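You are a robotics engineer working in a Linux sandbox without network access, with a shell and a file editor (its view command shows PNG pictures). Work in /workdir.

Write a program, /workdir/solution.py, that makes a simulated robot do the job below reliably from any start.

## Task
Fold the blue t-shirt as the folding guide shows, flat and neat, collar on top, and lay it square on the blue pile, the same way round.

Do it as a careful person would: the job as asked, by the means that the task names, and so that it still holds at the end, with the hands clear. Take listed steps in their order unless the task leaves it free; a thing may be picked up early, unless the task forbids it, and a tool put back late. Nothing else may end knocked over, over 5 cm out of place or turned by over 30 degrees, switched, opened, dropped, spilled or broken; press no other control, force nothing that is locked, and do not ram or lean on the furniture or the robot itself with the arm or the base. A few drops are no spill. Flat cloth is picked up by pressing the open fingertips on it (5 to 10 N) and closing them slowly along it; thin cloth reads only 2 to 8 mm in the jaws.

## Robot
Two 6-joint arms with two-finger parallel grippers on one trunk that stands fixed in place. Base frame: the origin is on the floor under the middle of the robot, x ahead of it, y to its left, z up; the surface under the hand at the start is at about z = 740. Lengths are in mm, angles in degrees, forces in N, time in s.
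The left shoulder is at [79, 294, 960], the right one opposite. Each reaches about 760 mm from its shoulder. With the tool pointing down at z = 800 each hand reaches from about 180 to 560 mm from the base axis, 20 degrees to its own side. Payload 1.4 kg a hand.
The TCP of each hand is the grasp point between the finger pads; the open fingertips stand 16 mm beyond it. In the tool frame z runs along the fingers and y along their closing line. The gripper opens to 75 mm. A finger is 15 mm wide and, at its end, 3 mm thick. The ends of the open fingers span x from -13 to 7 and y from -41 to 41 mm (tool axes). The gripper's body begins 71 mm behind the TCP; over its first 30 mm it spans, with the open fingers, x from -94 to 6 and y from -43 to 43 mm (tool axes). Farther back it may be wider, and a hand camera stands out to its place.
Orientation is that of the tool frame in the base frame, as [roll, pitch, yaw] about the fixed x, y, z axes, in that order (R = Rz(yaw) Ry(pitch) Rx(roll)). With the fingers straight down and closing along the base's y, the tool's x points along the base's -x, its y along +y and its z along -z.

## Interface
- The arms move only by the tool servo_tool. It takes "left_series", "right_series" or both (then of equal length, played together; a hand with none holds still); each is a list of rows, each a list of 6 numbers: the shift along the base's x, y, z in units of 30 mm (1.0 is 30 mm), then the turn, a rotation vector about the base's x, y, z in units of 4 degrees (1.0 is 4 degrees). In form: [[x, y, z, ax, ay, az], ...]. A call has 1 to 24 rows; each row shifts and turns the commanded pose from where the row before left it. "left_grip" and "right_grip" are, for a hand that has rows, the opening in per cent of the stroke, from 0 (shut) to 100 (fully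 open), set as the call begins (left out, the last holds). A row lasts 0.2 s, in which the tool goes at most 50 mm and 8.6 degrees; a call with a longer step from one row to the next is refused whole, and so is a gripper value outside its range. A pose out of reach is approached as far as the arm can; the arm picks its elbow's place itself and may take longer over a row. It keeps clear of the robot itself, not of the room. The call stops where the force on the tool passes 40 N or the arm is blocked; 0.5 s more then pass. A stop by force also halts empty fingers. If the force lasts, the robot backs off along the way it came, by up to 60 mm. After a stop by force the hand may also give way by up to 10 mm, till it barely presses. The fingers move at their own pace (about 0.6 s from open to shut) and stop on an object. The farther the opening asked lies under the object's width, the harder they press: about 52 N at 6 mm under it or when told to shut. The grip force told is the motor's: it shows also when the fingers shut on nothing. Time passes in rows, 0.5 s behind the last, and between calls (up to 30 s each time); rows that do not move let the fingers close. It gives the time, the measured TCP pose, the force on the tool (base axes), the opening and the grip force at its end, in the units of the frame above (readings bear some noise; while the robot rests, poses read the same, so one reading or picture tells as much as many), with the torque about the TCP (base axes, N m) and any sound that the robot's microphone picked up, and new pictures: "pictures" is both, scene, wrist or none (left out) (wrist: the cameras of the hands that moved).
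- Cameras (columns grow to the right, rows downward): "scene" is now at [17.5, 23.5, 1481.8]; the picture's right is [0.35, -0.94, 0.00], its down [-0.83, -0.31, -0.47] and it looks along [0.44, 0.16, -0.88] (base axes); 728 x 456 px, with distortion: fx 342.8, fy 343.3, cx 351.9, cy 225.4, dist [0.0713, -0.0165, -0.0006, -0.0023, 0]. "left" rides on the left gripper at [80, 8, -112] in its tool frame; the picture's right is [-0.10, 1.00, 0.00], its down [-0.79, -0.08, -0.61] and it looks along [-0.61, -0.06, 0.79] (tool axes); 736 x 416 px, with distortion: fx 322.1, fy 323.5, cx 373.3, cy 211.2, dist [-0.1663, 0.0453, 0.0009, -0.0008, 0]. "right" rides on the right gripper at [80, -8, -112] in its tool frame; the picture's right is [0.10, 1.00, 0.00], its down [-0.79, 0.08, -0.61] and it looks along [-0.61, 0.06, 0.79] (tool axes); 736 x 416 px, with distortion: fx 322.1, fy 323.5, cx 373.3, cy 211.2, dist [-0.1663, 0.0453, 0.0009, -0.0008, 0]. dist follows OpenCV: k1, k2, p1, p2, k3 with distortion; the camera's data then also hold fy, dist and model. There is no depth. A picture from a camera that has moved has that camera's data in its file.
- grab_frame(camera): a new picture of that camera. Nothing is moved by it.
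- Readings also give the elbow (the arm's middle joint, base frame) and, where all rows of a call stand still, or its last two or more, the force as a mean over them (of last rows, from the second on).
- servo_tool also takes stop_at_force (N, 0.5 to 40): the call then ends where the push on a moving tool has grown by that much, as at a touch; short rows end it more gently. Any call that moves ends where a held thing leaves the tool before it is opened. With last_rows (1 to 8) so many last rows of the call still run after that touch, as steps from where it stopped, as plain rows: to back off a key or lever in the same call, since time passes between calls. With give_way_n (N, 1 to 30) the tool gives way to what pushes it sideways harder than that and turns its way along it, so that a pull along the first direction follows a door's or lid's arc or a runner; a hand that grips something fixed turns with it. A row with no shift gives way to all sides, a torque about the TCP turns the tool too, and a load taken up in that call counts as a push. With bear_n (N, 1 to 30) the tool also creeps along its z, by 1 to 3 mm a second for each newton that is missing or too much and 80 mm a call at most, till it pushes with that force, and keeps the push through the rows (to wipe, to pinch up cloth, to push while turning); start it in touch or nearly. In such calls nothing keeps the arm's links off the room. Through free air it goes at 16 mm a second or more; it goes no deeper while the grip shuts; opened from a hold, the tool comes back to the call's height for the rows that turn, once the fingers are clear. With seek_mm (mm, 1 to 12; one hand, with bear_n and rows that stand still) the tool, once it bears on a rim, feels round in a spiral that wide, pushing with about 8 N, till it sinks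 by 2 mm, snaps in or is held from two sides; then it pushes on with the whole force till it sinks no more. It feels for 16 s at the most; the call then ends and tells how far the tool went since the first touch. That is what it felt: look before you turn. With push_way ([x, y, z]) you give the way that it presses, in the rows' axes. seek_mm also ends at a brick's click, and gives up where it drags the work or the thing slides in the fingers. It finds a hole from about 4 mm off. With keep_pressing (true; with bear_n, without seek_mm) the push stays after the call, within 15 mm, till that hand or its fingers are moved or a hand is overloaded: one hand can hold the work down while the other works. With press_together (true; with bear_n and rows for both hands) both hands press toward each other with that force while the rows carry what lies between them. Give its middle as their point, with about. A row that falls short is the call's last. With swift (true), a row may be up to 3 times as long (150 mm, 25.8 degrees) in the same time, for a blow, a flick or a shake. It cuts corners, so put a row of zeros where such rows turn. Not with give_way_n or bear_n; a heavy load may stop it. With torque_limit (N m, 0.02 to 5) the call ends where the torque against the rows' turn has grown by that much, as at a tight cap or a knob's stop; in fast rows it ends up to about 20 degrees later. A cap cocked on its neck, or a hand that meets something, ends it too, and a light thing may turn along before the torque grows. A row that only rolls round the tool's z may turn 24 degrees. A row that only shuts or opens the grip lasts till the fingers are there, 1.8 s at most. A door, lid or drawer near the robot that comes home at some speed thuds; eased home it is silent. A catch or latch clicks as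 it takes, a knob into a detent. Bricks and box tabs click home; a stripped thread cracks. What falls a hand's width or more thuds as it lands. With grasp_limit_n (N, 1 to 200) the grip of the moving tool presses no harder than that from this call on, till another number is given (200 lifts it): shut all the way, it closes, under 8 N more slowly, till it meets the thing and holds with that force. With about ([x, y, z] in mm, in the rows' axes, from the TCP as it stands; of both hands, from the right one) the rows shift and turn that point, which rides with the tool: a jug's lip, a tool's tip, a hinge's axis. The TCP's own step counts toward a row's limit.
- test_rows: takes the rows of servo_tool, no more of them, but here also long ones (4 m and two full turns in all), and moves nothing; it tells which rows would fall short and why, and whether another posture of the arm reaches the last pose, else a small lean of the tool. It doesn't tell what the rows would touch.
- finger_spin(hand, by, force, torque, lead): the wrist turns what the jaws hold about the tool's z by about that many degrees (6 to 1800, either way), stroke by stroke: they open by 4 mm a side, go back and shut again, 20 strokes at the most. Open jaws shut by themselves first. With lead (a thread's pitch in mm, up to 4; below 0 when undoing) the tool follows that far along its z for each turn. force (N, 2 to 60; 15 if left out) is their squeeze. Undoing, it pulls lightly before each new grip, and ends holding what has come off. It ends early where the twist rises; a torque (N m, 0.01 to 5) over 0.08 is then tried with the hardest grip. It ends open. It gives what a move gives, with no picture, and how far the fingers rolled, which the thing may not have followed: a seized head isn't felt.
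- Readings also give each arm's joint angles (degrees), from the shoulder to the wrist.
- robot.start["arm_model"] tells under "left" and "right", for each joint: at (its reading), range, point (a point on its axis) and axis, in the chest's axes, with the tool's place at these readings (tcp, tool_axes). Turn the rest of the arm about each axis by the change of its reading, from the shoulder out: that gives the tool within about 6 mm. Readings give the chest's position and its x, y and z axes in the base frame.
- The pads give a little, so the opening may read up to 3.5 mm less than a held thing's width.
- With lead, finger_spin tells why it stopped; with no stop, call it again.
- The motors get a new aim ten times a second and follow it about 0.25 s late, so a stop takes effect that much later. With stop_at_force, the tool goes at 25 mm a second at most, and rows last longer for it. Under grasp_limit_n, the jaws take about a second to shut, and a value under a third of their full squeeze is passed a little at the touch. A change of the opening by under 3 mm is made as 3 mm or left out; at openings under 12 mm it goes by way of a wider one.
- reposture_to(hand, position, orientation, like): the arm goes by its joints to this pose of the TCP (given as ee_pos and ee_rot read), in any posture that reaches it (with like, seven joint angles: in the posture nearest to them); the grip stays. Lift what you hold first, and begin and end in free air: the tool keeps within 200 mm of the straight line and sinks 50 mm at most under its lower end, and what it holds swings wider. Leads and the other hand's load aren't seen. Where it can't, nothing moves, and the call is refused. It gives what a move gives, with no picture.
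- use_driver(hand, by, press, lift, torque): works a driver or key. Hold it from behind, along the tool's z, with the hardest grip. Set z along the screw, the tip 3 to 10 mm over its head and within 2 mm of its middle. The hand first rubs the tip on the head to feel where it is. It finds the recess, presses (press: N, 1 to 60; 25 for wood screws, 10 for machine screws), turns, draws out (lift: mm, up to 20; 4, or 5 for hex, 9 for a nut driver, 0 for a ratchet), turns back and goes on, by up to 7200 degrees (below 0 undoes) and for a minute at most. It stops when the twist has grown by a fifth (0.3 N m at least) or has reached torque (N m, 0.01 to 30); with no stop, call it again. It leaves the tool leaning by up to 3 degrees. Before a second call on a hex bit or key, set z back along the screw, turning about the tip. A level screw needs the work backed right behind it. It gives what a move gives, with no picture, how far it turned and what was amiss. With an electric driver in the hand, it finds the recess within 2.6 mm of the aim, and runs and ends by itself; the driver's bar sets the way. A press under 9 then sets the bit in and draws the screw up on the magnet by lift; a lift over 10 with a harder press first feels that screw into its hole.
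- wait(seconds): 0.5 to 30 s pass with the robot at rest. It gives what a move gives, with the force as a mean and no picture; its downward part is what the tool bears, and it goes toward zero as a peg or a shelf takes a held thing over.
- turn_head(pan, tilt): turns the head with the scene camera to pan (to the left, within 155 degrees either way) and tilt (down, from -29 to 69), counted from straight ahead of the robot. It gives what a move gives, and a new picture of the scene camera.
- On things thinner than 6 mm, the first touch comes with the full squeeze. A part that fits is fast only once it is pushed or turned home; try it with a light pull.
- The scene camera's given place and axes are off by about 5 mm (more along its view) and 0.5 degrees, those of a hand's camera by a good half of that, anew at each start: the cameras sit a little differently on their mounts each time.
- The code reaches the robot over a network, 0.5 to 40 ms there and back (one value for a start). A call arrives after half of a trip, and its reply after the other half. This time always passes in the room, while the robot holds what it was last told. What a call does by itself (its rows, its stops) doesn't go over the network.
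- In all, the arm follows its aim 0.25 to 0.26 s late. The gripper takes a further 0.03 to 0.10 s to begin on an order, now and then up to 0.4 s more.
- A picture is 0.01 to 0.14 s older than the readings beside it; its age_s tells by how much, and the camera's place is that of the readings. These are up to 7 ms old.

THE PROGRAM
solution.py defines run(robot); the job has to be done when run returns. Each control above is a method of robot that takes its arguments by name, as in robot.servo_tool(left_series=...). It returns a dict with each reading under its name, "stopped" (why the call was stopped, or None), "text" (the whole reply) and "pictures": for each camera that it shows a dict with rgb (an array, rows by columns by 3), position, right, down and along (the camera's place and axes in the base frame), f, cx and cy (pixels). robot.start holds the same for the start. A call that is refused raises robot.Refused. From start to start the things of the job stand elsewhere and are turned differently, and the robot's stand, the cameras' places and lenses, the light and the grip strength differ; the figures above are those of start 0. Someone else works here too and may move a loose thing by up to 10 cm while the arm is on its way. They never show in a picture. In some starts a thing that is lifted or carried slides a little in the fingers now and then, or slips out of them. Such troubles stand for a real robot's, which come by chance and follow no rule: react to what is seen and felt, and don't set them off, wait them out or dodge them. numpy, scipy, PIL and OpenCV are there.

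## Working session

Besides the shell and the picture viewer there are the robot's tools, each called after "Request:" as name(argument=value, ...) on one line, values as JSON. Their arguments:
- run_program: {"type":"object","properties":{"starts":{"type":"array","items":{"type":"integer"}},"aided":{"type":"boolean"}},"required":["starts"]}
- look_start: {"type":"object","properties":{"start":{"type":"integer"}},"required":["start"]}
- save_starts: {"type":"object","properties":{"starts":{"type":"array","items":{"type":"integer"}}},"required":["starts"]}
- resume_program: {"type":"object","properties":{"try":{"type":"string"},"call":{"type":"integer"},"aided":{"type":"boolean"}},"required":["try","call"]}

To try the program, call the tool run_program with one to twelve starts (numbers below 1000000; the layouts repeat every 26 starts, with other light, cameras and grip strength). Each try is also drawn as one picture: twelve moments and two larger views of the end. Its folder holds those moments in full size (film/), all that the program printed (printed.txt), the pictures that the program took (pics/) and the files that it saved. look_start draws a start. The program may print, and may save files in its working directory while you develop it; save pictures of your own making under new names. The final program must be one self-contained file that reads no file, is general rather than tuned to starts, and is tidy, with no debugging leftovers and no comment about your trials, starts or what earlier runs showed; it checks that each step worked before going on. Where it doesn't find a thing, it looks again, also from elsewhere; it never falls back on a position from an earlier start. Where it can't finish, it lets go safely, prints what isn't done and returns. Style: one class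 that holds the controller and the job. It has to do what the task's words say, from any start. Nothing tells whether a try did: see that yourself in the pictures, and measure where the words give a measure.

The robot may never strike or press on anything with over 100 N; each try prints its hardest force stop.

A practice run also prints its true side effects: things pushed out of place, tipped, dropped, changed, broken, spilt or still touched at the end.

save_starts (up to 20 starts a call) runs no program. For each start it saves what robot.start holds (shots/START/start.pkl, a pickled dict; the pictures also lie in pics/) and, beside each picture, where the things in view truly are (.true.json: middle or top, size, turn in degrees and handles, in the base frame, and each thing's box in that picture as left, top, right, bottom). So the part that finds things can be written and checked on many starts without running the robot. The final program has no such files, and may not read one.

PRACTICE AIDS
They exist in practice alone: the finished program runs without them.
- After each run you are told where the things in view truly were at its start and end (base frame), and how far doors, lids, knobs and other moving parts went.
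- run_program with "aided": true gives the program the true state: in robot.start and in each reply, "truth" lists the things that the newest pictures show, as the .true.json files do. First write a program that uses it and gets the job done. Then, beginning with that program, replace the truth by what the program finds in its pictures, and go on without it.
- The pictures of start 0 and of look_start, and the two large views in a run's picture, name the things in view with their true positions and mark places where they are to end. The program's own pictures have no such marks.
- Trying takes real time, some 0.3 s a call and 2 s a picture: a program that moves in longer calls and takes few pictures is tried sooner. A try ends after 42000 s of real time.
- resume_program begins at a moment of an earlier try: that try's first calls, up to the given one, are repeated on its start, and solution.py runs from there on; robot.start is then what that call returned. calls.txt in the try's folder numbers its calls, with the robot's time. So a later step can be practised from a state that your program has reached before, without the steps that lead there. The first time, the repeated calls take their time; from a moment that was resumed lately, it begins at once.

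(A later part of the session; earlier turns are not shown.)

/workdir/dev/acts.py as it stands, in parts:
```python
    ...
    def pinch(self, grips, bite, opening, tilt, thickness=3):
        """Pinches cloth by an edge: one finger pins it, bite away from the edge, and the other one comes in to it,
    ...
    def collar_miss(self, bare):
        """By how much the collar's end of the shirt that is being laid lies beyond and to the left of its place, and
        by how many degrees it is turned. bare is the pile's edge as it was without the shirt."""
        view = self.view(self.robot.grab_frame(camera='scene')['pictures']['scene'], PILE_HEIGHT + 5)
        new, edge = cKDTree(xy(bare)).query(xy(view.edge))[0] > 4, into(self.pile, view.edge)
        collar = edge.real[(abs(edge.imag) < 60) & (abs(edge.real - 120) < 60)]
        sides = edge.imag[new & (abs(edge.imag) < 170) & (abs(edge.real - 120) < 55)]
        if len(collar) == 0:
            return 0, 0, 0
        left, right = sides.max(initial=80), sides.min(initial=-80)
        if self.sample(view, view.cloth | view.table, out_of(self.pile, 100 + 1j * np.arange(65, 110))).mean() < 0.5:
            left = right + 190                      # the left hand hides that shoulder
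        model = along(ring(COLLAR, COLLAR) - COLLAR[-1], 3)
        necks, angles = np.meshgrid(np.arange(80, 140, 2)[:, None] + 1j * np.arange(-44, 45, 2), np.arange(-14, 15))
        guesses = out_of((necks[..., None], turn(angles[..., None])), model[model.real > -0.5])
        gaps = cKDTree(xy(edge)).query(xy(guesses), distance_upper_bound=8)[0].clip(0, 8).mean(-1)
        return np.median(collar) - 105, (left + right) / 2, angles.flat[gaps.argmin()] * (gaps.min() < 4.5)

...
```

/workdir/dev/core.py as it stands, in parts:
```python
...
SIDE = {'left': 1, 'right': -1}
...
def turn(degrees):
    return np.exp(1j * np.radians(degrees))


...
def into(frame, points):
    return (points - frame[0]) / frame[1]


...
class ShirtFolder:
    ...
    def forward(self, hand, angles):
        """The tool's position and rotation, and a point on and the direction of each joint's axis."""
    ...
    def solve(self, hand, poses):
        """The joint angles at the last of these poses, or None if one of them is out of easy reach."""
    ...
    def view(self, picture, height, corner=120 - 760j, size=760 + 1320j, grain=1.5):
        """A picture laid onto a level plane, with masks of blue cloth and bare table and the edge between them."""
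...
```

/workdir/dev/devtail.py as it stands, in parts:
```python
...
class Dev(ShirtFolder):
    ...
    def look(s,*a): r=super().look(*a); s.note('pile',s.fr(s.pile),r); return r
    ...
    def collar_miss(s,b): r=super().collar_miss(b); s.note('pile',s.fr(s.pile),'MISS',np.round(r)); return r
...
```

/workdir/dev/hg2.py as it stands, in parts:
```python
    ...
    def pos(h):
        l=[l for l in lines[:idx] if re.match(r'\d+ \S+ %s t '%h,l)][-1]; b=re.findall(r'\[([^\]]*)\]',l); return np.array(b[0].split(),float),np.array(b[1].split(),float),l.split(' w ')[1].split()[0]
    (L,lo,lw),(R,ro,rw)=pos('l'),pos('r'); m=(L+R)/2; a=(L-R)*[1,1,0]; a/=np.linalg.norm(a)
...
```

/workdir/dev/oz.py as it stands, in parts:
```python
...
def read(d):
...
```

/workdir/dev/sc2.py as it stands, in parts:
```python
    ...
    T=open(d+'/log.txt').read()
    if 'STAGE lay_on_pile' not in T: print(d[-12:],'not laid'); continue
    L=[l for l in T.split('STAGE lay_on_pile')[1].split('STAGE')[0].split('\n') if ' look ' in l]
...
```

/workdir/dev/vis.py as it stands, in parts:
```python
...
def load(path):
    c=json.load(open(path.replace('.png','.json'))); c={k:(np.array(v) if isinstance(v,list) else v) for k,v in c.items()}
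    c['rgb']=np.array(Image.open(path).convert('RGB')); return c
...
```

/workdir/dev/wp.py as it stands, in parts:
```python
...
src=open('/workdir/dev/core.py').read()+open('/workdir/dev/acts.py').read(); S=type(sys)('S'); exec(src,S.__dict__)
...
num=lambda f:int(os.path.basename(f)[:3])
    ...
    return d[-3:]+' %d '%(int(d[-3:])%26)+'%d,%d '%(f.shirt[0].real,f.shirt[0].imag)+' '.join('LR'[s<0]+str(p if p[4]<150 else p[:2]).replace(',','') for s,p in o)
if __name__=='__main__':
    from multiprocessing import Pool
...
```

View /tmp/l.png

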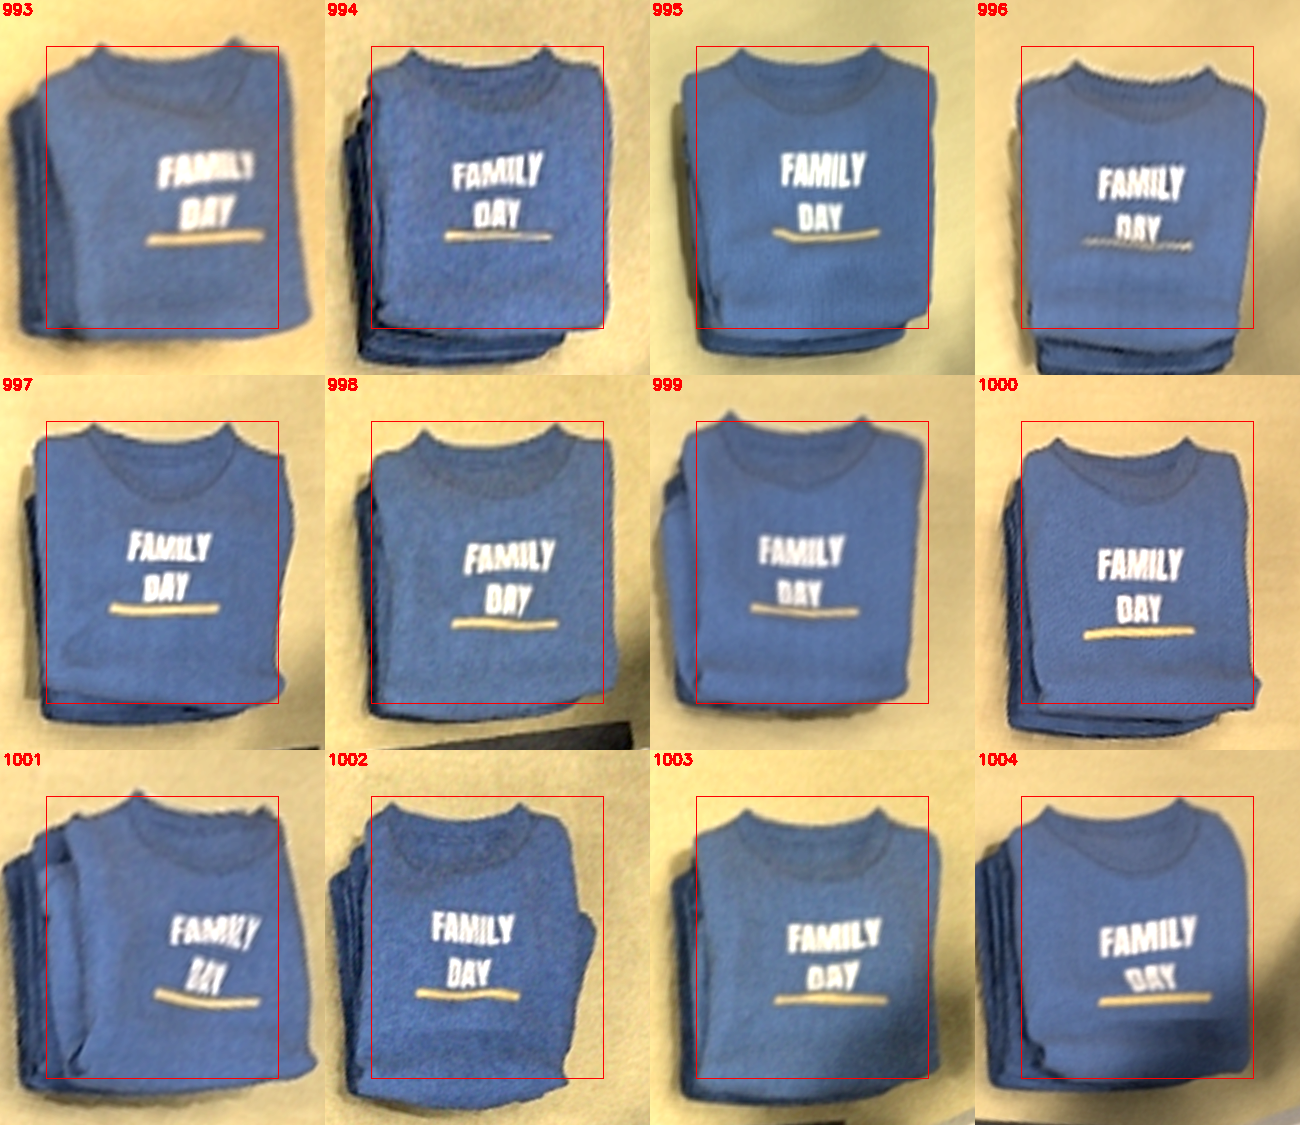

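```bash
cd /workdir/dev; python3 ul.py ../runs/117_start1001 ../runs/117_start993 ../runs/117_start1002 ../runs/117_start999; python3 ua.py ../runs/117_start1001 ../runs/117_start993 ../runs/117_start1002 ../runs/117_start999; python3 -c "
from PIL import Image; import numpy as np
A=[np.array(Image.open(f)) for f in ('/tmp/a.png','/tmp/l.png')]; w=max(a.shape[1] for a in A)
Image.fromarray(np.vstack([np.pad(a,((0,0),(0,w-a.shape[1]),(0,0))) for a in A])).save('/tmp/l.png')"
```

```text
001 433,-183 12 178:15,-15,-10 180:16,-16,-14 182:-2,-13,-7 184:0,-13,-5 186:-1,-13,-7 188:-2,-13,-6 190:0,-13,-7 196:-2,-13,-3 197:-2,-12,-3
993 429,-200 9 164:10,-3,2 166:15,-4,0 168:1,-4,3 173:-1,-11,4 174:-1,-11,3
002 372,-187 -2 206:4,8,5 208:4,8,6 210:5,6,4 212:5,5,3 214:2,2,1 216:0,1,1 220:0,1,0 221:0,1,0 245:-11,-44,0
999 399,-173 2 151:8,11,6 153:8,7,2 155:10,2,-4 157:0,-7,-4 159:-1,-7,-4 161:-2,-6,-3 163:-3,-4,-2 167:-3,-4,-3 168:-3,-4,-2
```

View /tmp/l.png

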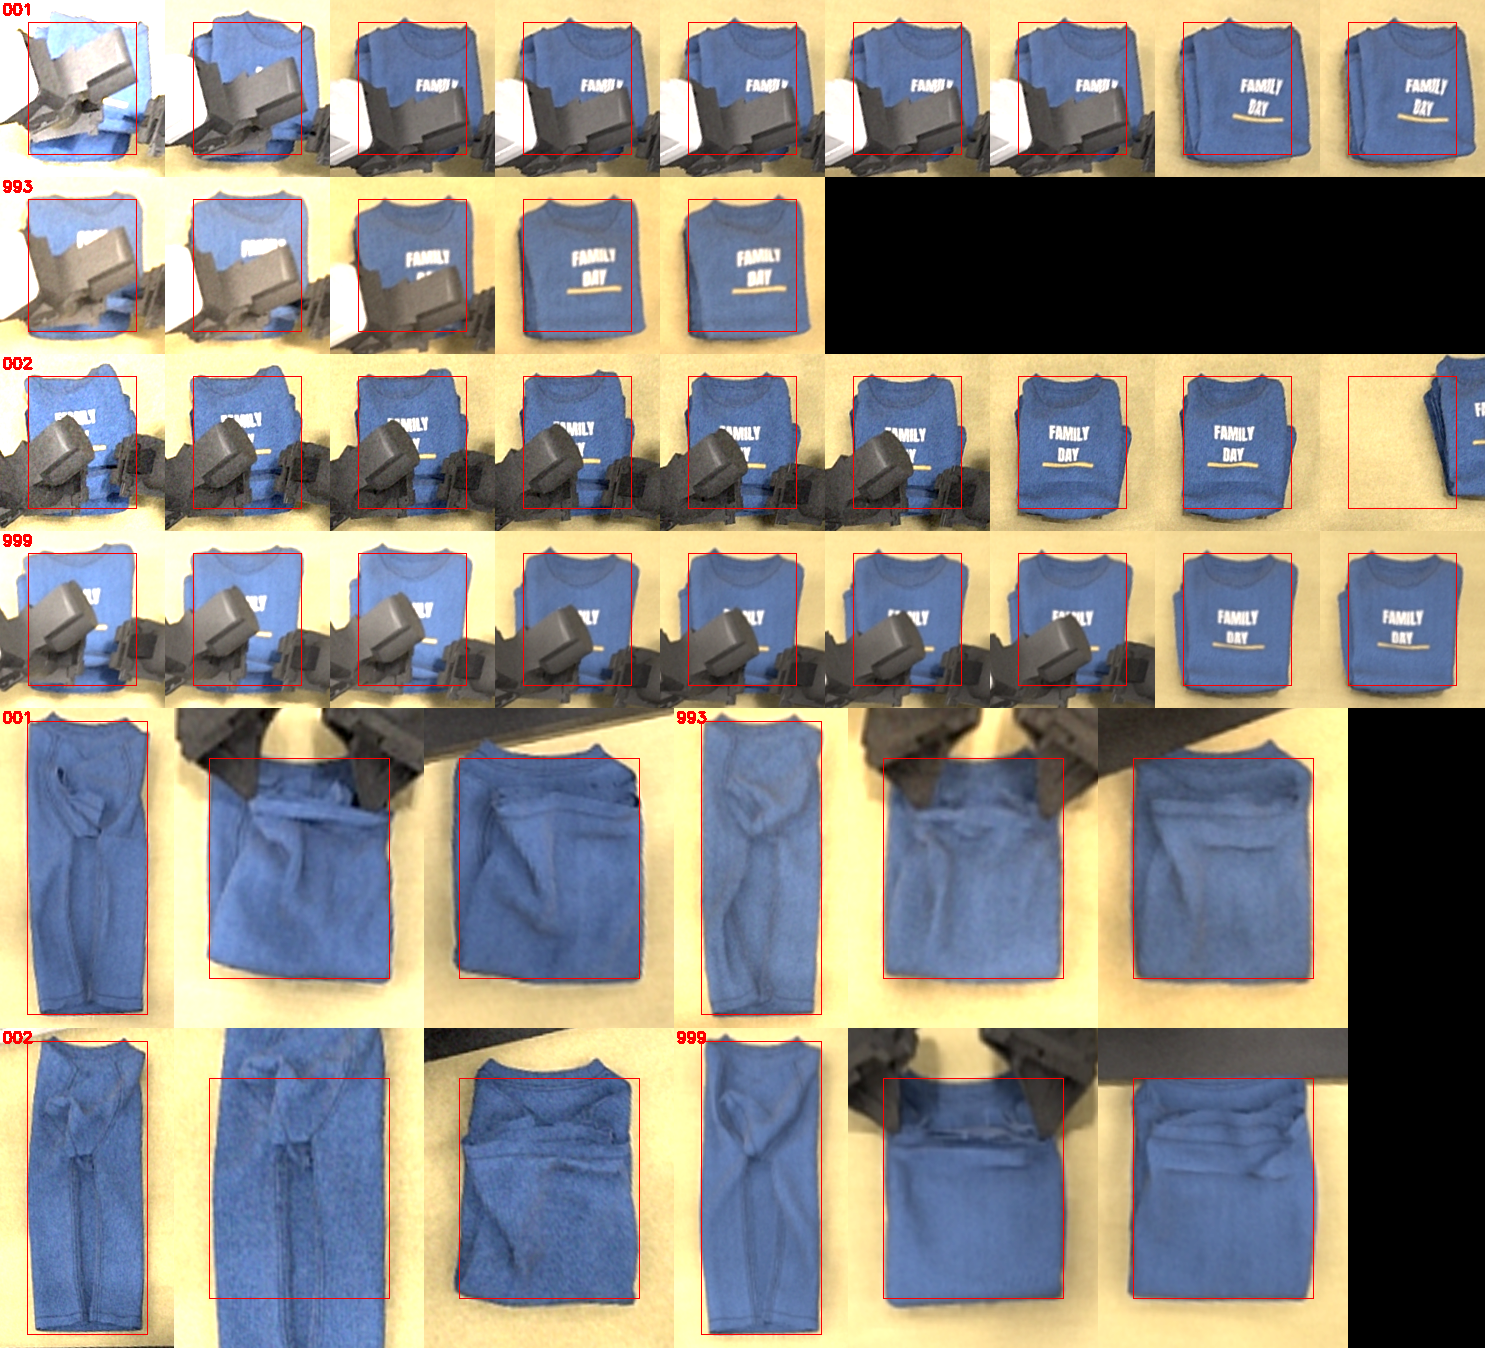

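```bash
cd /workdir/dev; cat > oz3.py <<'EOF'
from oz import *
import ast
R={}
for d in sorted(glob.glob('/workdir/runs/*')):
    if not glob.glob(d+'/log.txt') or int(d.split('/')[-1][:3])<69: continue
    v=read(d); T=open(d+'/log.txt').read(); H=re.findall(r'HEM left (\S+) skew (\S+)',T)
    if v and H: R[d.split('/')[-1]]=v[0],np.array(H[0],float),v[1]
Y=np.array([v[1] for v in R.values()]); O=lambda s,h:np.array([v[0][s,h][0] for v in R.values()])
print(len(Y),Y.mean(0).round(1),Y.std(0).round(1),'relaid',np.mean((abs(Y[:,0])>9)|(abs(Y[:,1])>10)))
def reg(name,*cols):
    X=np.column_stack([np.ones(len(Y)),*cols])
    for k,n in enumerate(('left','skew')):
        c=np.linalg.lstsq(X,Y[:,k],rcond=None)[0]; r=Y[:,k]-X@c; se=np.sqrt(np.diag(np.linalg.inv(X.T@X)))*r.std()
        print(name,n,c.round(2),'+-',se.round(2),'res %.1f'%r.std())
for ref in ('fold_corner','fold_sleeve','lay_on_pile'):
    dl,dr=[O('fold_hem',h)-O(ref,h) for h in 'lr']; print(ref,'dl',dl.mean(0).round(1),dl.std(0).round(1),'dr',dr.mean(0).round(1),dr.std(0).round(1)); reg(ref,dl,dr)
for ref in ('fold_corner','fold_sleeve','fold_hem'): d=O('lay_on_pile','l')-O(ref,'l'); print('fold -',ref,d.mean(0).round(1),d.std(0).round(1))
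lay=np.array([int(k.split('start')[1])%26 for k in R]); dl,dr=[O('fold_hem',h)-O('fold_sleeve',h) for h in 'lr']
for k in sorted(set(lay),key=lambda k:Y[lay==k,1].mean()):
    m=lay==k; print(k,'dl',dl[m].mean(0).round(),'dr',dr[m].mean(0).round(),'left',Y[m,0].round(),'skew',Y[m,1].round())
EOF
python3 oz3.py; cat ../runs/116_start923/pics/$(ls ../runs/116_start923/pics | grep left.json | tail -1)
```

```text
69 [-1.4  1.4] [4.1 5.8] relaid 0.13043478260869565
fold_corner dl [-0.4 -4.9  1.1] [4.9 5.4 8.8] dr [-5.6 -0.1  0.1] [5.  5.  5.4]
fold_corner left [ 0.27 -0.19  0.28 -0.2   0.02 -0.03 -0.18] +- [0.78 0.09 0.1  0.08 0.08 0.1  0.14] res 3.4
fold_corner skew [-0.39  0.36 -0.08  0.32 -0.22  0.18  0.11] +- [1.11 0.13 0.15 0.11 0.12 0.14 0.19] res 4.9
fold_sleeve dl [-6.1 -5.4  2.9] [10.1 11.3  5.9] dr [-9.4  2.8  0.8] [8.1 8.1 3.9]
fold_sleeve left [ 0.11 -0.12  0.17 -0.24  0.04  0.02 -0.27] +- [0.81 0.05 0.07 0.16 0.06 0.08 0.19] res 3.5
fold_sleeve skew [-1.51  0.19 -0.12  0.55 -0.17 -0.02  0.32] +- [1.18 0.07 0.1  0.24 0.09 0.11 0.27] res 5.0
lay_on_pile dl [ 3.1 -1.  -0. ] [ 7.7 11.   7.3] dr [-1.4 -0.5 -3.4] [5.1 7.8 2.5]
lay_on_pile left [-0.41 -0.17  0.19 -0.21  0.2  -0.09  0.01] +- [0.88 0.1  0.07 0.13 0.1  0.07 0.24] res 3.4
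lay_on_pile skew [ 0.61  0.22  0.03  0.62 -0.28  0.11  0.04] +- [1.34 0.15 0.1  0.2  0.15 0.11 0.37] res 5.1
fold - fold_corner [-3.6 -3.9  1.1] [6.6 7.9 2. ]
fold - fold_sleeve [-9.2 -4.5  2.9] [6.4 6.2 1.8]
fold - fold_hem [-3.1  1.   0. ] [ 7.7 11.   7.3]
9 dl [-15. -12.   4.] dr [-18.  10.   3.] left [-3.  1.] skew [-10.  -5.]
1 dl [-7. -9.  6.] dr [ 3. -8. -1.] left [-0. -4.  2.] skew [-10.  -4.  -4.]
12 dl [16. 10. -5.] dr [-7.  0. -2.] left [ 4. -1. -1.] skew [ -2.  -2. -10.]
5 dl [-8.  0.  7.] dr [-12.   1.  -2.] left [0.] skew [-3.]
19 dl [-6. -8.  5.] dr [ -3. -11.  -3.] left [3. 3.] skew [-1. -3.]
6 dl [-11. -13.   7.] dr [-3.  9.  0.] left [1. 2. 3.] skew [ 1. -2. -5.]
24 dl [ 4.  0. -2.] dr [ 0. -2.  3.] left [ 2. -0.] skew [-2. -2.]
21 dl [-4. -7.  4.] dr [ -6. -13.  -3.] left [1.] skew [-1.]
2 dl [-18.  -9.   5.] dr [-16.   2.  -1.] left [2. 2. 1.] skew [ 1. -1. -1.]
14 dl [-7.  2. -3.] dr [-18.  13.   4.] left [-4. -4. -2.  0.] skew [ 1. -2.  2. -0.]
0 dl [-16. -13.   3.] dr [-12.   4.   2.] left [-4. -7. -0.] skew [ 4. -1. -1.]
8 dl [ 1. -2. -2.] dr [-10.   4.   2.] left [-0. -3. -3. -3. -4.] skew [-1. -3.  5.  2.  1.]
16 dl [ 0. 14. -6.] dr [-18.  14.   8.] left [ 3.  1.  3. -1. -1. -1. -0.  1.  0.] skew [ 3. -7. -0.  2. -1.  5. 10.  0. -0.]
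18 dl [-3. -2. -3.] dr [-14.   6.  -1.] left [3.] skew [1.]
22 dl [-2. -1.  1.] dr [-9. 12.  3.] left [3. 2. 2. 2.] skew [-4.  4.  4.  2.]
10 dl [-2. -9.  5.] dr [-6.  0.  0.] left [-2.  1.  2.] skew [5. 3. 6.]
4 dl [-20. -14.  10.] dr [-3. -3. -4.] left [-3. -3. -3. -0. -2. -2. -4. -6. -6. -2. -4.] skew [14.  2.  2. 12.  2.  1. -5.  5. 11. -5. 14.]
17 dl [ -7. -26.   4.] dr [-10.   1.   3.] left [-2.] skew [8.]
25 dl [ -2. -14.  10.] dr [-26.   4.   1.] left [-1. -3.] skew [8. 8.]
13 dl [  2. -20.  10.] dr [-5. -3. -2.] left [ -6. -20.  -5.  -9. -17.] skew [ 0. 14. -1. 15. 15.]
23 dl [ -8. -11.   2.] dr [-11. -10.  -1.] left [2.] skew [9.]
{"position": [500.7, 256.3, 841.7], "right": [0.94, -0.2979, -0.1665], "down": [0.0419, -0.3835, 0.9226], "along": [-0.3387, -0.8742, -0.348], "f": 322.1, "cx": 373.3, "cy": 211.2, "fy": 323.5, "dist": [-0.1663, 0.0453, 0.0009, -0.0008, 0], "model": "radial", "age_s": 0.045}
```

```bash
cd /workdir/dev; cat wp.py | head -14; cat > jm.py <<'EOF'
"""collect: for each pinch the joints and the offset found"""
import sys,glob,re,json,os,pickle; sys.path.insert(0,'/workdir/dev')
from wp import S,R,np
f=S.ShirtFolder(R())
AX={'left':np.array([[-0.10,1,0],[-0.79,-0.08,-0.61],[-0.61,-0.06,0.79]]),'right':np.array([[0.10,1,0],[-0.79,0.08,-0.61],[-0.61,0.06,0.79]])}
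out={}
for d in sorted(glob.glob('/workdir/runs/*')):
    if not glob.glob(d+'/log.txt') or int(d.split('/')[-1][:3])<69: continue
    pics={h:sorted(p for p in glob.glob(d+'/pics/*_%s.json'%h) if '000_' not in p and 'true' not in p) for h in S.HANDS}
    rows=[]; cur={}; st=None; hov={}; prev=''
    for l in open(d+'/log.txt'):
        w=l.split()
        if not w: continue
        if w[0]=='STAGE': st=w[1]
        elif len(w)>2 and w[1]=='pinch':
            h={'l':'left','r':'right'}[w[2]]; p=d+'/pics/%03d_%s.json'%(int(w[0]),h)
            if os.path.exists(p): hov[h]=json.load(open(p))
        elif w[0]=='locate' and 'offset' in l:
            o=np.array(re.findall(r'\[([^\]]*)\]',l)[0].split(),float); s=complex(w[2]); cur[w[1]]=o+[s.real,s.imag,0]
        elif len(w)>2 and w[1]=='pinch.press':
            h={'l':'left','r':'right'}[w[2]]
            if h not in hov: continue
            c=hov[h]; M=np.array([c['right'],c['down'],c['along']]).T@AX[h]; U,_,V=np.linalg.svd(M); M=U@V
            p=np.array(re.findall(r'\[([^\]]*)\]',l)[0].split(),float)+cur[h]; q=f.solve(h,[(p,M)])
            if q is not None: rows.append(dict(st=st,h=h,p=p,R=M,q=q,o=cur[h]))
    if len(rows)>=8: out[d.split('/')[-1]]=rows
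pickle.dump(out,open('/tmp/jm.pkl','wb')); print(len(out))
for k in ('116_start923','116_start900'):
    for r in out[k]: print(r['st'],r['h'],r['p'].round(),r['q'].round(),r['o'].round())
EOF
python3 jm.py
```

```text
"""wp.py dirs: half-width profiles from any run's pictures, stage by stage"""
import sys,glob,os,pickle; sys.path.insert(0,'/workdir/dev'); sys.path.insert(0,'/workdir')
from vis import load
import numpy as np, importlib.util
src=open('/workdir/dev/core.py').read()+open('/workdir/dev/acts.py').read(); S=type(sys)('S'); exec(src,S.__dict__)
class R:
    start=pickle.load(open(sorted(glob.glob('/workdir/shots/*/start.pkl'))[0],'rb'))
    def grab_frame(s,camera): return {'pictures':{'scene':s.pic}}
num=lambda f:int(os.path.basename(f)[:3])
def one(d):
    r=R(); f=S.ShirtFolder(r); o=[]
    Ls=sorted(map(num,glob.glob(d+'/pics/*_left.png')))[1:]; Rs=sorted(map(num,glob.glob(d+'/pics/*_right.png')))[1:]
    both=min(set(Ls)&set(Rs),default=999)
    F=[p for p in sorted(glob.glob(d+'/pics/*_scene.png'))[2:] if num(p)<both]
0Traceback (most recent call last):
  File "/workdir/dev/jm.py", line 29, in <module>
    for r in out[k]: print(r['st'],r['h'],r['p'].round(),r['q'].round(),r['o'].round())
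             ~~~^^^
KeyError: '116_start923'
```

```bash
cd /workdir/dev; ls ../runs/116_start923/pics | grep "left.json"; grep -B1 "^locate left" ../runs/116_start923/log.txt | grep " pinch " | cut -c1-40
```

```text
000_left.json
004_left.json
023_left.json
081_left.json
148_left.json
4 pinch l t 7.0 [254.8 130.8 782.5] off 
20 pinch l t 26.0 [498.9 186.2 783.4] of
69 pinch r t 91.4 [256.8 -93.8 778.8] of
129 pinch r t 168.1 [422.1  13.4 784.1] 
```

```bash
cd /workdir/dev; python3 - <<'EOF'
s=open('jm.py').read()
a=s.index("            if h not in hov: continue"); b=s.index("            if q is not None")
s=s[:a]+'''            p=np.array(re.findall(r'\\[([^\\]]*)\\]',l)[0].split(),float)+cur[h]; C=[]
            for j in pics[h]:
                c=json.load(open(j)); M=np.array([c['right'],c['down'],c['along']]).T@AX[h]; U,_,V=np.linalg.svd(M); M=U@V
                C.append((np.linalg.norm(c['position']-M@[80,8*S.SIDE[h],-112]-p-[0,0,24]),M))
            e,M=min(C,key=lambda c:c[0]); q=f.solve(h,[(p,M)]) if e<60 else None
'''+s[b:]
open('jm.py','w').write(s)
EOF
python3 jm.py; cat > jm2.py <<'EOF'
import sys,pickle; sys.path.insert(0,'/workdir/dev')
from wp import S,R,np
from scipy.optimize import minimize
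f=S.ShirtFolder(R()); D=pickle.load(open('/tmp/jm.pkl','rb'))
def J(h,q):
    p,r,pts,ax=f.forward(h,q); return np.radians(np.cross(ax,p+16*r[:,2]-pts).T)
sets=[]
for k,rows in D.items():
    for h in S.HANDS:
        r=list({x['st']:x for x in rows if x['h']==h}.values())
        if len(r)==4: sets.append((k,h,np.vstack([J(h,x['q']) for x in r]),np.concatenate([x['o'] for x in r]),np.array([x['p'] for x in r])))
A=np.array([s[2] for s in sets]); Y=np.array([s[3] for s in sets]); P=np.array([s[4] for s in sets])[...,:2]-[400,0]
E=np.tile(np.eye(3),(4,1))
def cov(t,full):
    L=np.diag(t[:6])
    if full: L=L.copy(); L[np.tril_indices(6,-1)]=t[11:]
    K=A@L@L.T@A.transpose(0,2,1)+E@np.diag([t[6]**2,t[6]**2,t[7]**2])@E.T+np.diag(np.tile([t[8]**2,t[8]**2,t[9]**2],4))
    return K+np.array([np.kron(p@p.T*(t[10]/100)**2,np.diag([1,1,0])) for p in P])
def nll(t,full):
    K=cov(t,full); return (np.linalg.slogdet(K)[1]+np.einsum('ni,ni->n',Y,np.linalg.solve(K,Y[...,None])[...,0])).mean()
for full in (0,1):
    t=minimize(nll,np.r_[np.ones(6),8,1,2,1,1,np.zeros(15*full)],args=(full,)).x; print(len(Y),round(nll(t,full),2),t[6:11].round(1))
    L=np.diag(t[:6])
    if full: L[np.tril_indices(6,-1)]=t[11:]
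    C=L@L.T; sd=np.sqrt(np.diag(C)); print('sd',sd.round(2)); 
    if full: print((C/np.outer(sd,sd)).round(2))
    K=cov(t,full)
    for n in (1,2,3):
        pred=np.einsum('nij,nj->ni',K[:,3*n:3*n+3,:3*n],np.linalg.solve(K[:,:3*n,:3*n],Y[:,:3*n,None])[...,0])
        print(n,'model',np.sqrt(((Y[:,3*n:3*n+3]-pred)**2).mean(0)).round(1),'last',np.sqrt(((Y[:,3*n:3*n+3]-Y[:,3*n-3:3*n])**2).mean(0)).round(1))
EOF
python3 jm2.py
```

```text
130
fold_corner left [258. 104. 755.] [ 35.  33. 121.  30.  83.  37.] [ 5. -7. -3.]
fold_sleeve left [513. 183. 756.] [10. 61. 65. 54. 90. 62.] [ 8.  2. -1.]
fold_corner right [ 268. -164.  759.] [ 26.  28. 127.  28.  85.  24.] [6. 6. 0.]
fold_sleeve right [ 508. -218.  757.] [ 6. 59. 68. 53. 90. 55.] [ 6. 10. -2.]
fold_hem left [273.  14. 768.] [ 50.  25. 132.  -3.  74. -32.] [  8. -20.  10.]
fold_hem right [278. -76. 756.] [ 40.  22. 139.  -2.  68. -49.] [ 0.  9. -5.]
lay_on_pile left [438. 162. 755.] [ 13.  54.  80.  58.  59. -89.] [7. 0. 0.]
lay_on_pile right [412.  29. 759.] [ 36.  54.  79.  33.  60. -40.] [2. 7. 1.]
fold_corner left [254. 218. 760.] [ 16.  26. 133.  28.  85.  14.] [1. 5. 2.]
fold_sleeve left [499. 244. 756.] [ 3. 56. 73. 50. 90. 51.] [ 1. -3. -4.]
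fold_corner right [232. -59. 756.] [ 43.  36. 116.  33.  81.  44.] [-7. 10. -0.]
fold_sleeve right [ 499. -138.  759.] [15. 61. 63. 55. 90. 60.] [6. 1. 1.]
fold_hem left [257. 138. 748.] [ 32.  17. 152.  -7.  66. -55.] [  0.   9. -10.]
fold_hem right [240.  33. 770.] [ 59.  27. 127.  -1.  77. -26.] [-12.  17.  10.]
lay_on_pile left [409. 175. 760.] [ 13.  48.  91.  54.  60. -91.] [ -8. -13.   0.]
lay_on_pile right [386.  56. 767.] [ 41.  52.  81.  30.  61. -34.] [-4.  4.  9.]
259 52.59 [8.  1.8 4.6 2.2 0.9]
sd [0.   0.   0.   2.37 1.33 3.23]
1 model [6.7 5.1 2.7] last [7.4 6.2 3. ]
2 model [7.3 8.  4.7] last [12.  11.2  5. ]
3 model [6.8 5.9 2.8] last [6.8 8.7 5.4]
259 51.0 [ 8.1  0.   4.6  2.1 -0. ]
sd [0.75 0.6  0.91 3.   2.17 3.33]
[[ 1.    0.96 -0.92  0.92  0.99  0.13]
 [ 0.96  1.   -0.99  0.97  0.99 -0.14]
 [-0.92 -0.99  1.   -0.95 -0.96  0.25]
 [ 0.92  0.97 -0.95  1.    0.95 -0.23]
 [ 0.99  0.99 -0.96  0.95  1.   -0.01]
 [ 0.13 -0.14  0.25 -0.23 -0.01  1.  ]]
1 model [6.5 4.9 2.5] last [7.4 6.2 3. ]
2 model [7.  8.3 4. ] last [12.  11.2  5. ]
3 model [6.1 6.  2.6] last [6.8 8.7 5.4]
```

```bash
cd /workdir/dev; cat > nk2.py <<'EOF'
"""neck fit against the truth at each look of the laying"""
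import sys,glob,ast,re; sys.path.insert(0,'/workdir/dev')
from wp import R,num,load,np,src
S=type(sys)('S'); exec(src.replace("angles.flat[gaps.argmin()] * (gaps.min() < 4.5)","angles.flat[gaps.argmin()], necks.flat[gaps.argmin()].imag, gaps.min()"),S.__dict__)
def one(d):
  try:
    r=R(); f=S.ShirtFolder(r); T=open(d+'/log.txt').read().split('STAGE lay_on_pile')[1].split('STAGE')[0].split('\n')
    P=[p for p in [ast.literal_eval(l.split(' PILE ')[1]) for l in T if ' PILE ' in l] if len(p)==3][-1][0]; fr=complex(*P[0]),S.turn(P[1]+90)
    tr=[ast.literal_eval(T[i-1].split(' look ')[1].split(' PILE')[0]) for i,l in enumerate(T) if 'MISS' in l]
    Ls=set(map(num,glob.glob(d+'/pics/*_left.png'))); Rs=set(map(num,glob.glob(d+'/pics/*_right.png')))
    F=sorted(glob.glob(d+'/pics/*_scene.png')); n=sorted(Ls&Rs)[-1]
    r.pic=load([p for p in F if num(p)<n][-1]); f.look(); f.look(); bare=f.view(r.pic,65).edge; out=[]
    for p,t in zip([p for p in F if num(p)>n],tr):
        if not t: continue
        r.pic=load(p); m=f.collar_miss(bare); C=S.into(fr,np.array([complex(*c[:2]) for c in t['corners']])); C=C[np.argsort(C.real)]
        if len(m)==5: out.append([*m,S.into(fr,complex(*t['neck'][:2])).imag,t['neck'][2]-802,C[2:].imag.mean(),C[:2].imag.mean()])
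    return d[-12:],np.array(out)
  except Exception as e: return None
if __name__=='__main__':
    from multiprocessing import Pool; import pickle
    res=[x for x in Pool(2).map(one,sys.argv[1:]) if x and len(x[1])]; pickle.dump(res,open('/tmp/nk.pkl','wb'))
    A=np.vstack([x for _,x in res])
    for lo,hi in ((0,1.5),(1.5,2),(2,2.5),(2.5,3),(3,3.5),(3.5,4.5),(4.5,9)):
        m=(A[:,4]>=lo)&(A[:,4]<hi); e=A[m,3]-A[m,5]; s=A[m,1]-A[m,5]
        if m.any(): print(lo,hi,m.sum(),'neck fit err %.1f sd %.1f max %.0f | outline err %.1f sd %.1f'%(e.mean(),e.std(),abs(e).max(),s.mean(),s.std()))
    E=np.array([x[-1] for _,x in res]); print('end: left,neckfit,true neck,far mid,near mid',E[:,[1,3,5,7,8]].mean(0).round(1),E[:,[1,3,5,7,8]].std(0).round(1))
    for k,x in res:
        if k[:3]=='116': print(k,' | '.join('%d %d %d (%d)'%tuple(r[[1,2,3,5]]) for r in x))
EOF
python3 nk2.py ../runs/116_* ../runs/110_* ../runs/100_* ../runs/080_* ../runs/076_*
```

```text
0 1.5 166 neck fit err 1.6 sd 2.2 max 8 | outline err -3.4 sd 9.0
1.5 2 48 neck fit err 3.0 sd 5.7 max 36 | outline err -1.5 sd 8.7
2 2.5 66 neck fit err 4.0 sd 7.2 max 29 | outline err -0.3 sd 10.3
2.5 3 23 neck fit err 10.1 sd 11.4 max 36 | outline err 4.6 sd 10.1
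3 3.5 10 neck fit err 2.8 sd 6.8 max 13 | outline err -5.0 sd 11.7
3.5 4.5 7 neck fit err 7.2 sd 16.6 max 34 | outline err 1.9 sd 15.7
4.5 9 4 neck fit err 10.8 sd 20.5 max 28 | outline err -0.4 sd 7.8
end: left,neckfit,true neck,far mid,near mid [-0.5  3.9  2.2  0.4 -3.6] [ 3.9 10.4 10.6  4.6  7.2]
116_start862 -14 -10 -6 (-21) | -14 -5 -6 (-16) | -12 -3 -6 (-9) | -8 -1 -4 (-4) | -7 0 -2 (-3) | -7 0 -2 (-3) | -7 0 -2 (-3) | -7 0 -4 (-3)
116_start892 7 5 16 (12) | 3 1 4 (4) | 0 -1 2 (2) | 0 -1 4 (2) | 1 -1 6 (4)
116_start898 9 2 -6 (23) | 7 1 20 (20) | 0 1 14 (12) | 0 1 12 (10) | -2 0 10 (7)
116_start900 15 9 22 (33) | 14 6 26 (26) | 7 2 16 (15) | 6 2 16 (15)
116_start914 -6 4 -12 (-15) | -7 0 -8 (-15) | -2 -1 -4 (-9) | -1 -1 0 (-5) | -1 -2 -2 (-3) | 0 -1 -2 (-3) | -2 -2 -4 (-6)
116_start923 -14 0 -2 (-12) | -13 0 2 (-6) | -8 2 6 (2) | -6 2 10 (4) | -5 3 12 (8) | -6 4 8 (4)
116_start960 5 -2 10 (17) | 4 -1 26 (15) | 1 2 20 (10) | 0 1 14 (8) | 0 0 10 (6) | 0 0 10 (6)
116_start961 -15 -5 4 (-32) | -13 -2 -8 (-25) | -4 -1 -10 (-13) | 1 2 -4 (-5) | 1 2 -4 (-6)
116_start963 1 2 6 (0) | 0 1 2 (-3) | -1 2 -2 (-4) | 0 2 -2 (-3) | -1 2 -2 (-3)
116_start966 -11 -14 -38 (-27) | -10 -4 -24 (-22) | -6 1 -14 (-16) | -3 3 -10 (-12) | -4 2 -14 (-15)
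116_start974 -17 5 -24 (-22) | -15 -1 -16 (-15) | -5 1 -4 (-3) | -4 1 -4 (-4)
116_start978 14 5 34 (31) | 14 10 30 (29) | 5 3 18 (15) | 5 3 16 (15)
```

```bash
cd /workdir/dev; cat > oz4.py <<'EOF'
from oz import *
import ast
rows=[];names=[]
vec=lambda s:np.array(s.replace(',',' ').split(),float)
for d in sorted(glob.glob('/workdir/runs/*')):
    k=int(d.split('/')[-1][:3])
    if not glob.glob(d+'/log.txt') or k<74: continue
    v=read(d)
    if not v: continue
    P,m,pile=v; T=open(d+'/log.txt').read().split('STAGE lay_on_pile')[1].split('STAGE')[0].split('\n')
    try:
        i=[i for i,l in enumerate(T) if 'MISS' in l][0]; t=ast.literal_eval(T[i-1].split(' look ')[1].split(' PILE')[0])
        S=[p for p in [ast.literal_eval(l.split(' PILE ')[1]) for l in T if ' PILE ' in l] if len(p)==3][-1][0]; o,h=complex(*S[0]),np.exp(1j*np.radians(S[1]+90))
        f=dict(neck=((complex(*t['neck'][:2])-o)/h).imag,angle=m[2],left=m[1],dlz=P['fold_hem','l'][0][2]-P['lay_on_pile','l'][0][2],rz=P['lay_on_pile','r'][0][2])
    except Exception as e: continue
    f['fix']=f['dlz']*(k>=116); pos={}
    for s in 'lr':
        l=[l for l in T if ' pinch.press %s '%s in l][-1]; b=[vec(x) for x in re.findall(r'\[([^\]]*)\]',l)]; pos[s]=b[0]
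        f['px'+s]=b[1][0]; f['z'+s]=b[0][2]; f['w0'+s]=float(l.split(' w ')[1].split()[0])
        f['w'+s]=float([l for l in T[:i] if re.match(r'\d+ \S+ %s t '%s,l)][-1].split(' w ')[1].split()[0])
        c=[l.split('cop ')[1].split()[0] for l in T if ' touch %s '%s in l or ' pinch %s '%s in l][-1]; f['cop'+s]=float(c) if c!='-' else 0
    e=[[vec(x) for x in re.findall(r'\[([^\]]*)\]',[l for l in T[:i] if re.match(r'\d+ \S+ %s t '%s,l)][-1])] for s in 'lr']
    f['gain']=np.linalg.norm(e[0][0]-e[1][0])-np.linalg.norm(pos['l']-pos['r']); f['strain']=e[1][1][1]-e[0][1][1]
    pk=[l for l in T if l.startswith('packet')][-1].split(); f['slant']=(np.angle(complex(*(pos['l']-pos['r'])[:2]),deg=True)+90-float(pk[2][:-3])+180)%360-180
    rows.append(f); names.append(d.split('/')[-1])
K=list(rows[0]); A={k:np.array([r[k] for r in rows]) for k in K}; print(len(rows))
for k in K: print('%6s mean %.1f sd %.1f  r(neck) %.2f r(angle) %.2f r(dlz) %.2f'%(k,A[k].mean(),A[k].std(),*[np.corrcoef(A[k],A[y])[0,1] for y in('neck','angle','dlz')]))
def reg(*c):
    X=np.column_stack([np.ones(len(rows))]+[A[k]-A[k].mean() for k in c])
    for y in('neck','angle','left'):
        b=np.linalg.lstsq(X,A[y],rcond=None)[0]; r=A[y]-X@b; print(c,y,b[1:].round(2),'+-',(np.sqrt(np.diag(np.linalg.inv(X.T@X)))*r.std())[1:].round(2),'res %.1f'%r.std())
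reg('dlz','fix'); reg('dlz','fix','wl','wr'); reg('dlz','fix','wl','wr','slant','rz')
EOF
python3 oz4.py
```

```text
93
  neck mean -0.7 sd 20.1  r(neck) 1.00 r(angle) 0.76 r(dlz) -0.70
 angle mean 0.4 sd 6.1  r(neck) 0.76 r(angle) 1.00 r(dlz) -0.75
  left mean -1.3 sd 10.4  r(neck) 0.88 r(angle) 0.69 r(dlz) -0.58
   dlz mean 0.0 sd 7.0  r(neck) -0.70 r(angle) -0.75 r(dlz) 1.00
    rz mean 3.3 sd 3.0  r(neck) 0.66 r(angle) 0.60 r(dlz) -0.78
   fix mean 0.0 sd 3.2  r(neck) -0.29 r(angle) -0.27 r(dlz) 0.45
   pxl mean 1.0 sd 3.2  r(neck) 0.23 r(angle) 0.37 r(dlz) -0.40
    zl mean 757.5 sd 1.6  r(neck) 0.64 r(angle) 0.64 r(dlz) -0.78
   w0l mean 5.9 sd 1.2  r(neck) 0.28 r(angle) 0.24 r(dlz) -0.14
    wl mean 5.1 sd 0.8  r(neck) 0.35 r(angle) 0.26 r(dlz) -0.16
  copl mean 18.3 sd 11.4  r(neck) -0.09 r(angle) -0.03 r(dlz) 0.16
   pxr mean 4.1 sd 2.4  r(neck) -0.17 r(angle) -0.27 r(dlz) 0.28
    zr mean 758.6 sd 0.9  r(neck) -0.41 r(angle) -0.22 r(dlz) 0.33
   w0r mean 6.0 sd 0.9  r(neck) -0.07 r(angle) -0.12 r(dlz) 0.06
    wr mean 5.3 sd 0.7  r(neck) -0.02 r(angle) -0.07 r(dlz) -0.05
  copr mean -19.9 sd 10.1  r(neck) -0.32 r(angle) -0.20 r(dlz) 0.17
  gain mean 17.2 sd 13.1  r(neck) 0.54 r(angle) 0.58 r(dlz) -0.79
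strain mean 12.2 sd 5.3  r(neck) -0.71 r(angle) -0.68 r(dlz) 0.85
 slant mean 0.3 sd 1.6  r(neck) -0.16 r(angle) -0.28 r(dlz) 0.30
('dlz', 'fix') neck [-2.03  0.15] +- [0.24 0.53] res 14.4
('dlz', 'fix') angle [-0.68  0.16] +- [0.07 0.15] res 4.0
('dlz', 'fix') left [-0.87 -0.  ] +- [0.14 0.31] res 8.5
('dlz', 'fix', 'wl', 'wr') neck [-1.94  0.22  6.03 -1.18] +- [0.23 0.5  1.72 2.05] res 13.5
('dlz', 'fix', 'wl', 'wr') angle [-0.67  0.18  1.04 -0.87] +- [0.06 0.14 0.49 0.58] res 3.8
('dlz', 'fix', 'wl', 'wr') left [-0.8   0.02  3.74  1.16] +- [0.13 0.29 1.   1.19] res 7.9
('dlz', 'fix', 'wl', 'wr', 'slant', 'rz') neck [-1.23  0.33  6.34 -0.82  0.68  2.35] +- [0.33 0.5  1.66 1.95 0.93 0.73] res 12.8
('dlz', 'fix', 'wl', 'wr', 'slant', 'rz') angle [-0.61  0.12  1.16 -0.88 -0.28  0.09] +- [0.1  0.15 0.49 0.58 0.28 0.22] res 3.8
('dlz', 'fix', 'wl', 'wr', 'slant', 'rz') left [-0.22 -0.09  4.27  1.34 -0.53  1.56] +- [0.19 0.28 0.94 1.1  0.52 0.41] res 7.2
```

```bash
cd /workdir/dev; python3 - <<'EOF'
s=open('oz4.py').read()
s=s.replace("    rows.append(f);","""    j=[i for i,l in enumerate(T) if '.stay l' in l][-1]; E=[vec(re.findall(r'\\[([^\\]]*)\\]',[l for l in T[:j] if re.match(r'\\d+ \\S+ %s t '%s,l)][-1])[0]) for s in 'lr']
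    f['lead0']=(complex(*(e[0][0]-e[1][0])[:2])/h).real; f['lead1']=(complex(*(E[0]-E[1])[:2])/h).real
    t1=[x for x in [ast.literal_eval(l.split(' look ')[1].split(' PILE')[0]) for l in T if ' look ' in l] if x][-1]
    for n,tt in(('0',t),('1',t1)):
        C=np.array([(complex(*c[:2])-o)/h for c in tt['corners']]); C=C[np.argsort(np.angle(C-C.mean()))]; f['near'+n]=(C[3]-C[0]).real; f['far'+n]=(C[2]-C[1]).real; f['nmid'+n]=(C[3]+C[0]).imag/2; f['fmid'+n]=(C[2]+C[1]).imag/2
    f['neck1']=((complex(*t1['neck'][:2])-o)/h).imag
    rows.append(f);""")
s=s[:s.index("for k in K: print")]+'''
X=np.column_stack([np.ones(len(rows)),A['dlz'],A['fix'],A['wl']-A['wr']])
for y in('neck','angle','lead0','near0','far0','nmid0','fmid0','lead1','near1','far1','nmid1','fmid1','neck1','gain','strain'):
    b=np.linalg.lstsq(X,A[y],rcond=None)[0]; r=A[y]-X@b; print('%6s'%y,b.round(2),'+-',(np.sqrt(np.diag(np.linalg.inv(X.T@X)))*r.std())[1:].round(2),'res %.1f'%r.std())
'''
open('oz5.py','w').write(s)
EOF
python3 oz5.py
```

```text
93
  neck [ 0.23 -1.99  0.23  4.  ] +- [0.23 0.51 1.3 ] res 13.8
 angle [ 0.64 -0.67  0.18  0.97] +- [0.06 0.14 0.36] res 3.8
 lead0 [ 0.72  0.15  0.03 -0.74] +- [0.05 0.12 0.3 ] res 3.1
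 near0 [ 3.05  2.18 -1.11 -1.84] +- [0.12 0.27 0.69] res 7.3
  far0 [-1.79  2.07 -0.96 -3.07] +- [0.19 0.41 1.06] res 11.3
 nmid0 [-2.5   0.46 -0.26  0.82] +- [0.09 0.21 0.53] res 5.6
 fmid0 [-0.5  -1.38  0.17  2.27] +- [0.17 0.37 0.96] res 10.2
 lead1 [-3.52 -2.13  0.58  1.74] +- [0.22 0.48 1.22] res 13.0
 near1 [-2.26  0.5  -0.82 -1.11] +- [0.18 0.4  1.02] res 10.8
  far1 [-3.21  0.34 -0.88 -0.42] +- [0.18 0.39 1.  ] res 10.6
 nmid1 [-2.78  0.02 -0.11  2.92] +- [0.12 0.25 0.65] res 6.9
 fmid1 [ 1.02 -0.39  0.19  1.02] +- [0.07 0.16 0.41] res 4.3
 neck1 [ 1.72 -0.85  0.2   2.41] +- [0.14 0.31 0.78] res 8.3
  gain [17.16 -1.72  1.15 -0.48] +- [0.12 0.27 0.69] res 7.4
strain [12.16  0.68 -0.22 -0.26] +- [0.04 0.1  0.25] res 2.7
```

```bash
cd /workdir/dev; python3 - <<'EOF'
import glob,re,numpy as np,collections
W=collections.defaultdict(list)
for d in sorted(glob.glob('/workdir/runs/*')):
    if int(d.split('/')[-1][:3])<74 or not glob.glob(d+'/log.txt'): continue
    T=open(d+'/log.txt').read()
    if 'STAGE lay_on_pile' not in T or 'STAGE fold_corner' not in T: continue
    pk=[l for l in T.split('\n') if l.startswith('packet')][-1]; z=complex(pk.split()[-1])
    sh=[l for l in T.split('STAGE fold_hem')[0].split('\n') if l.startswith('shirt')][-1]; p=np.array(eval(sh[sh.index('(['):]))
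    W[int(d.split('start')[1])%26].append((z.real,z.imag,*p[:,[1,4,7]].ravel()))
for k in sorted(W,key=lambda k:np.mean(W[k],0)[1]): print(k,len(W[k]),np.mean(W[k],0).round(),np.array(W[k])[:,1].astype(int))
EOF
```

```text
8 7 [227. 173.  77.  86.  82.  86.  88.  86.] [174 169 177 172 170 179 173]
14 6 [230. 174.  72.  83.  83.  80.  86.  86.] [172 179 183 171 171 165]
16 10 [221. 175.  76.  80.  80.  84.  89.  90.] [167 181 179 175 172 178 170 177 176 177]
19 2 [222. 176.  80.  84.  87.  80.  88.  83.] [176 175]
3 1 [226. 176.  90.  90.  87.  84.  91.  83.] [176]
12 4 [223. 176.  84.  83.  77.  82.  90.  89.] [179 175 175 175]
22 6 [220. 177.  81.  88.  83.  88.  90.  89.] [173 178 181 174 177 178]
11 2 [229. 177.  80.  88.  86.  91.  89.  86.] [177 177]
21 1 [223. 177.  85.  89.  86.  81.  87.  87.] [177]
4 15 [222. 178.  81.  85.  84.  80.  85.  89.] [177 179 184 181 190 180 171 180 174 173 172 176 179 180 180]
0 5 [222. 178.  86.  90.  88.  84.  85.  86.] [186 178 172 177 179]
10 4 [224. 179.  83.  88.  86.  84.  87.  83.] [175 188 176 178]
9 3 [222. 180.  84.  84.  83.  91.  85.  93.] [185 175 179]
24 2 [218. 180.  74.  82.  82.  82.  89.  84.] [184 176]
13 6 [224. 181.  83.  85.  84.  81.  84.  92.] [190 195 171 170 182 176]
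7 1 [222. 181.  84.  88.  88.  85.  88.  87.] [181]
2 3 [229. 181.  79.  88.  89.  81.  90.  90.] [183 181 179]
5 1 [227. 182.  76.  85.  87.  85.  90.  91.] [182]
6 3 [227. 184.  80.  90.  92.  84.  91.  87.] [193 182 177]
18 1 [225. 184.  83.  87.  83.  86.  91.  83.] [184]
23 1 [226. 184.  81.  89.  89.  85.  89.  89.] [184]
25 3 [226. 185.  84.  89.  88.  81.  89.  90.] [184 183 188]
1 5 [230. 185.  84.  88.  88.  81.  87.  94.] [177 177 189 199 184]
17 1 [232. 186.  92.  98.  97.  82.  90.  84.] [186]
```

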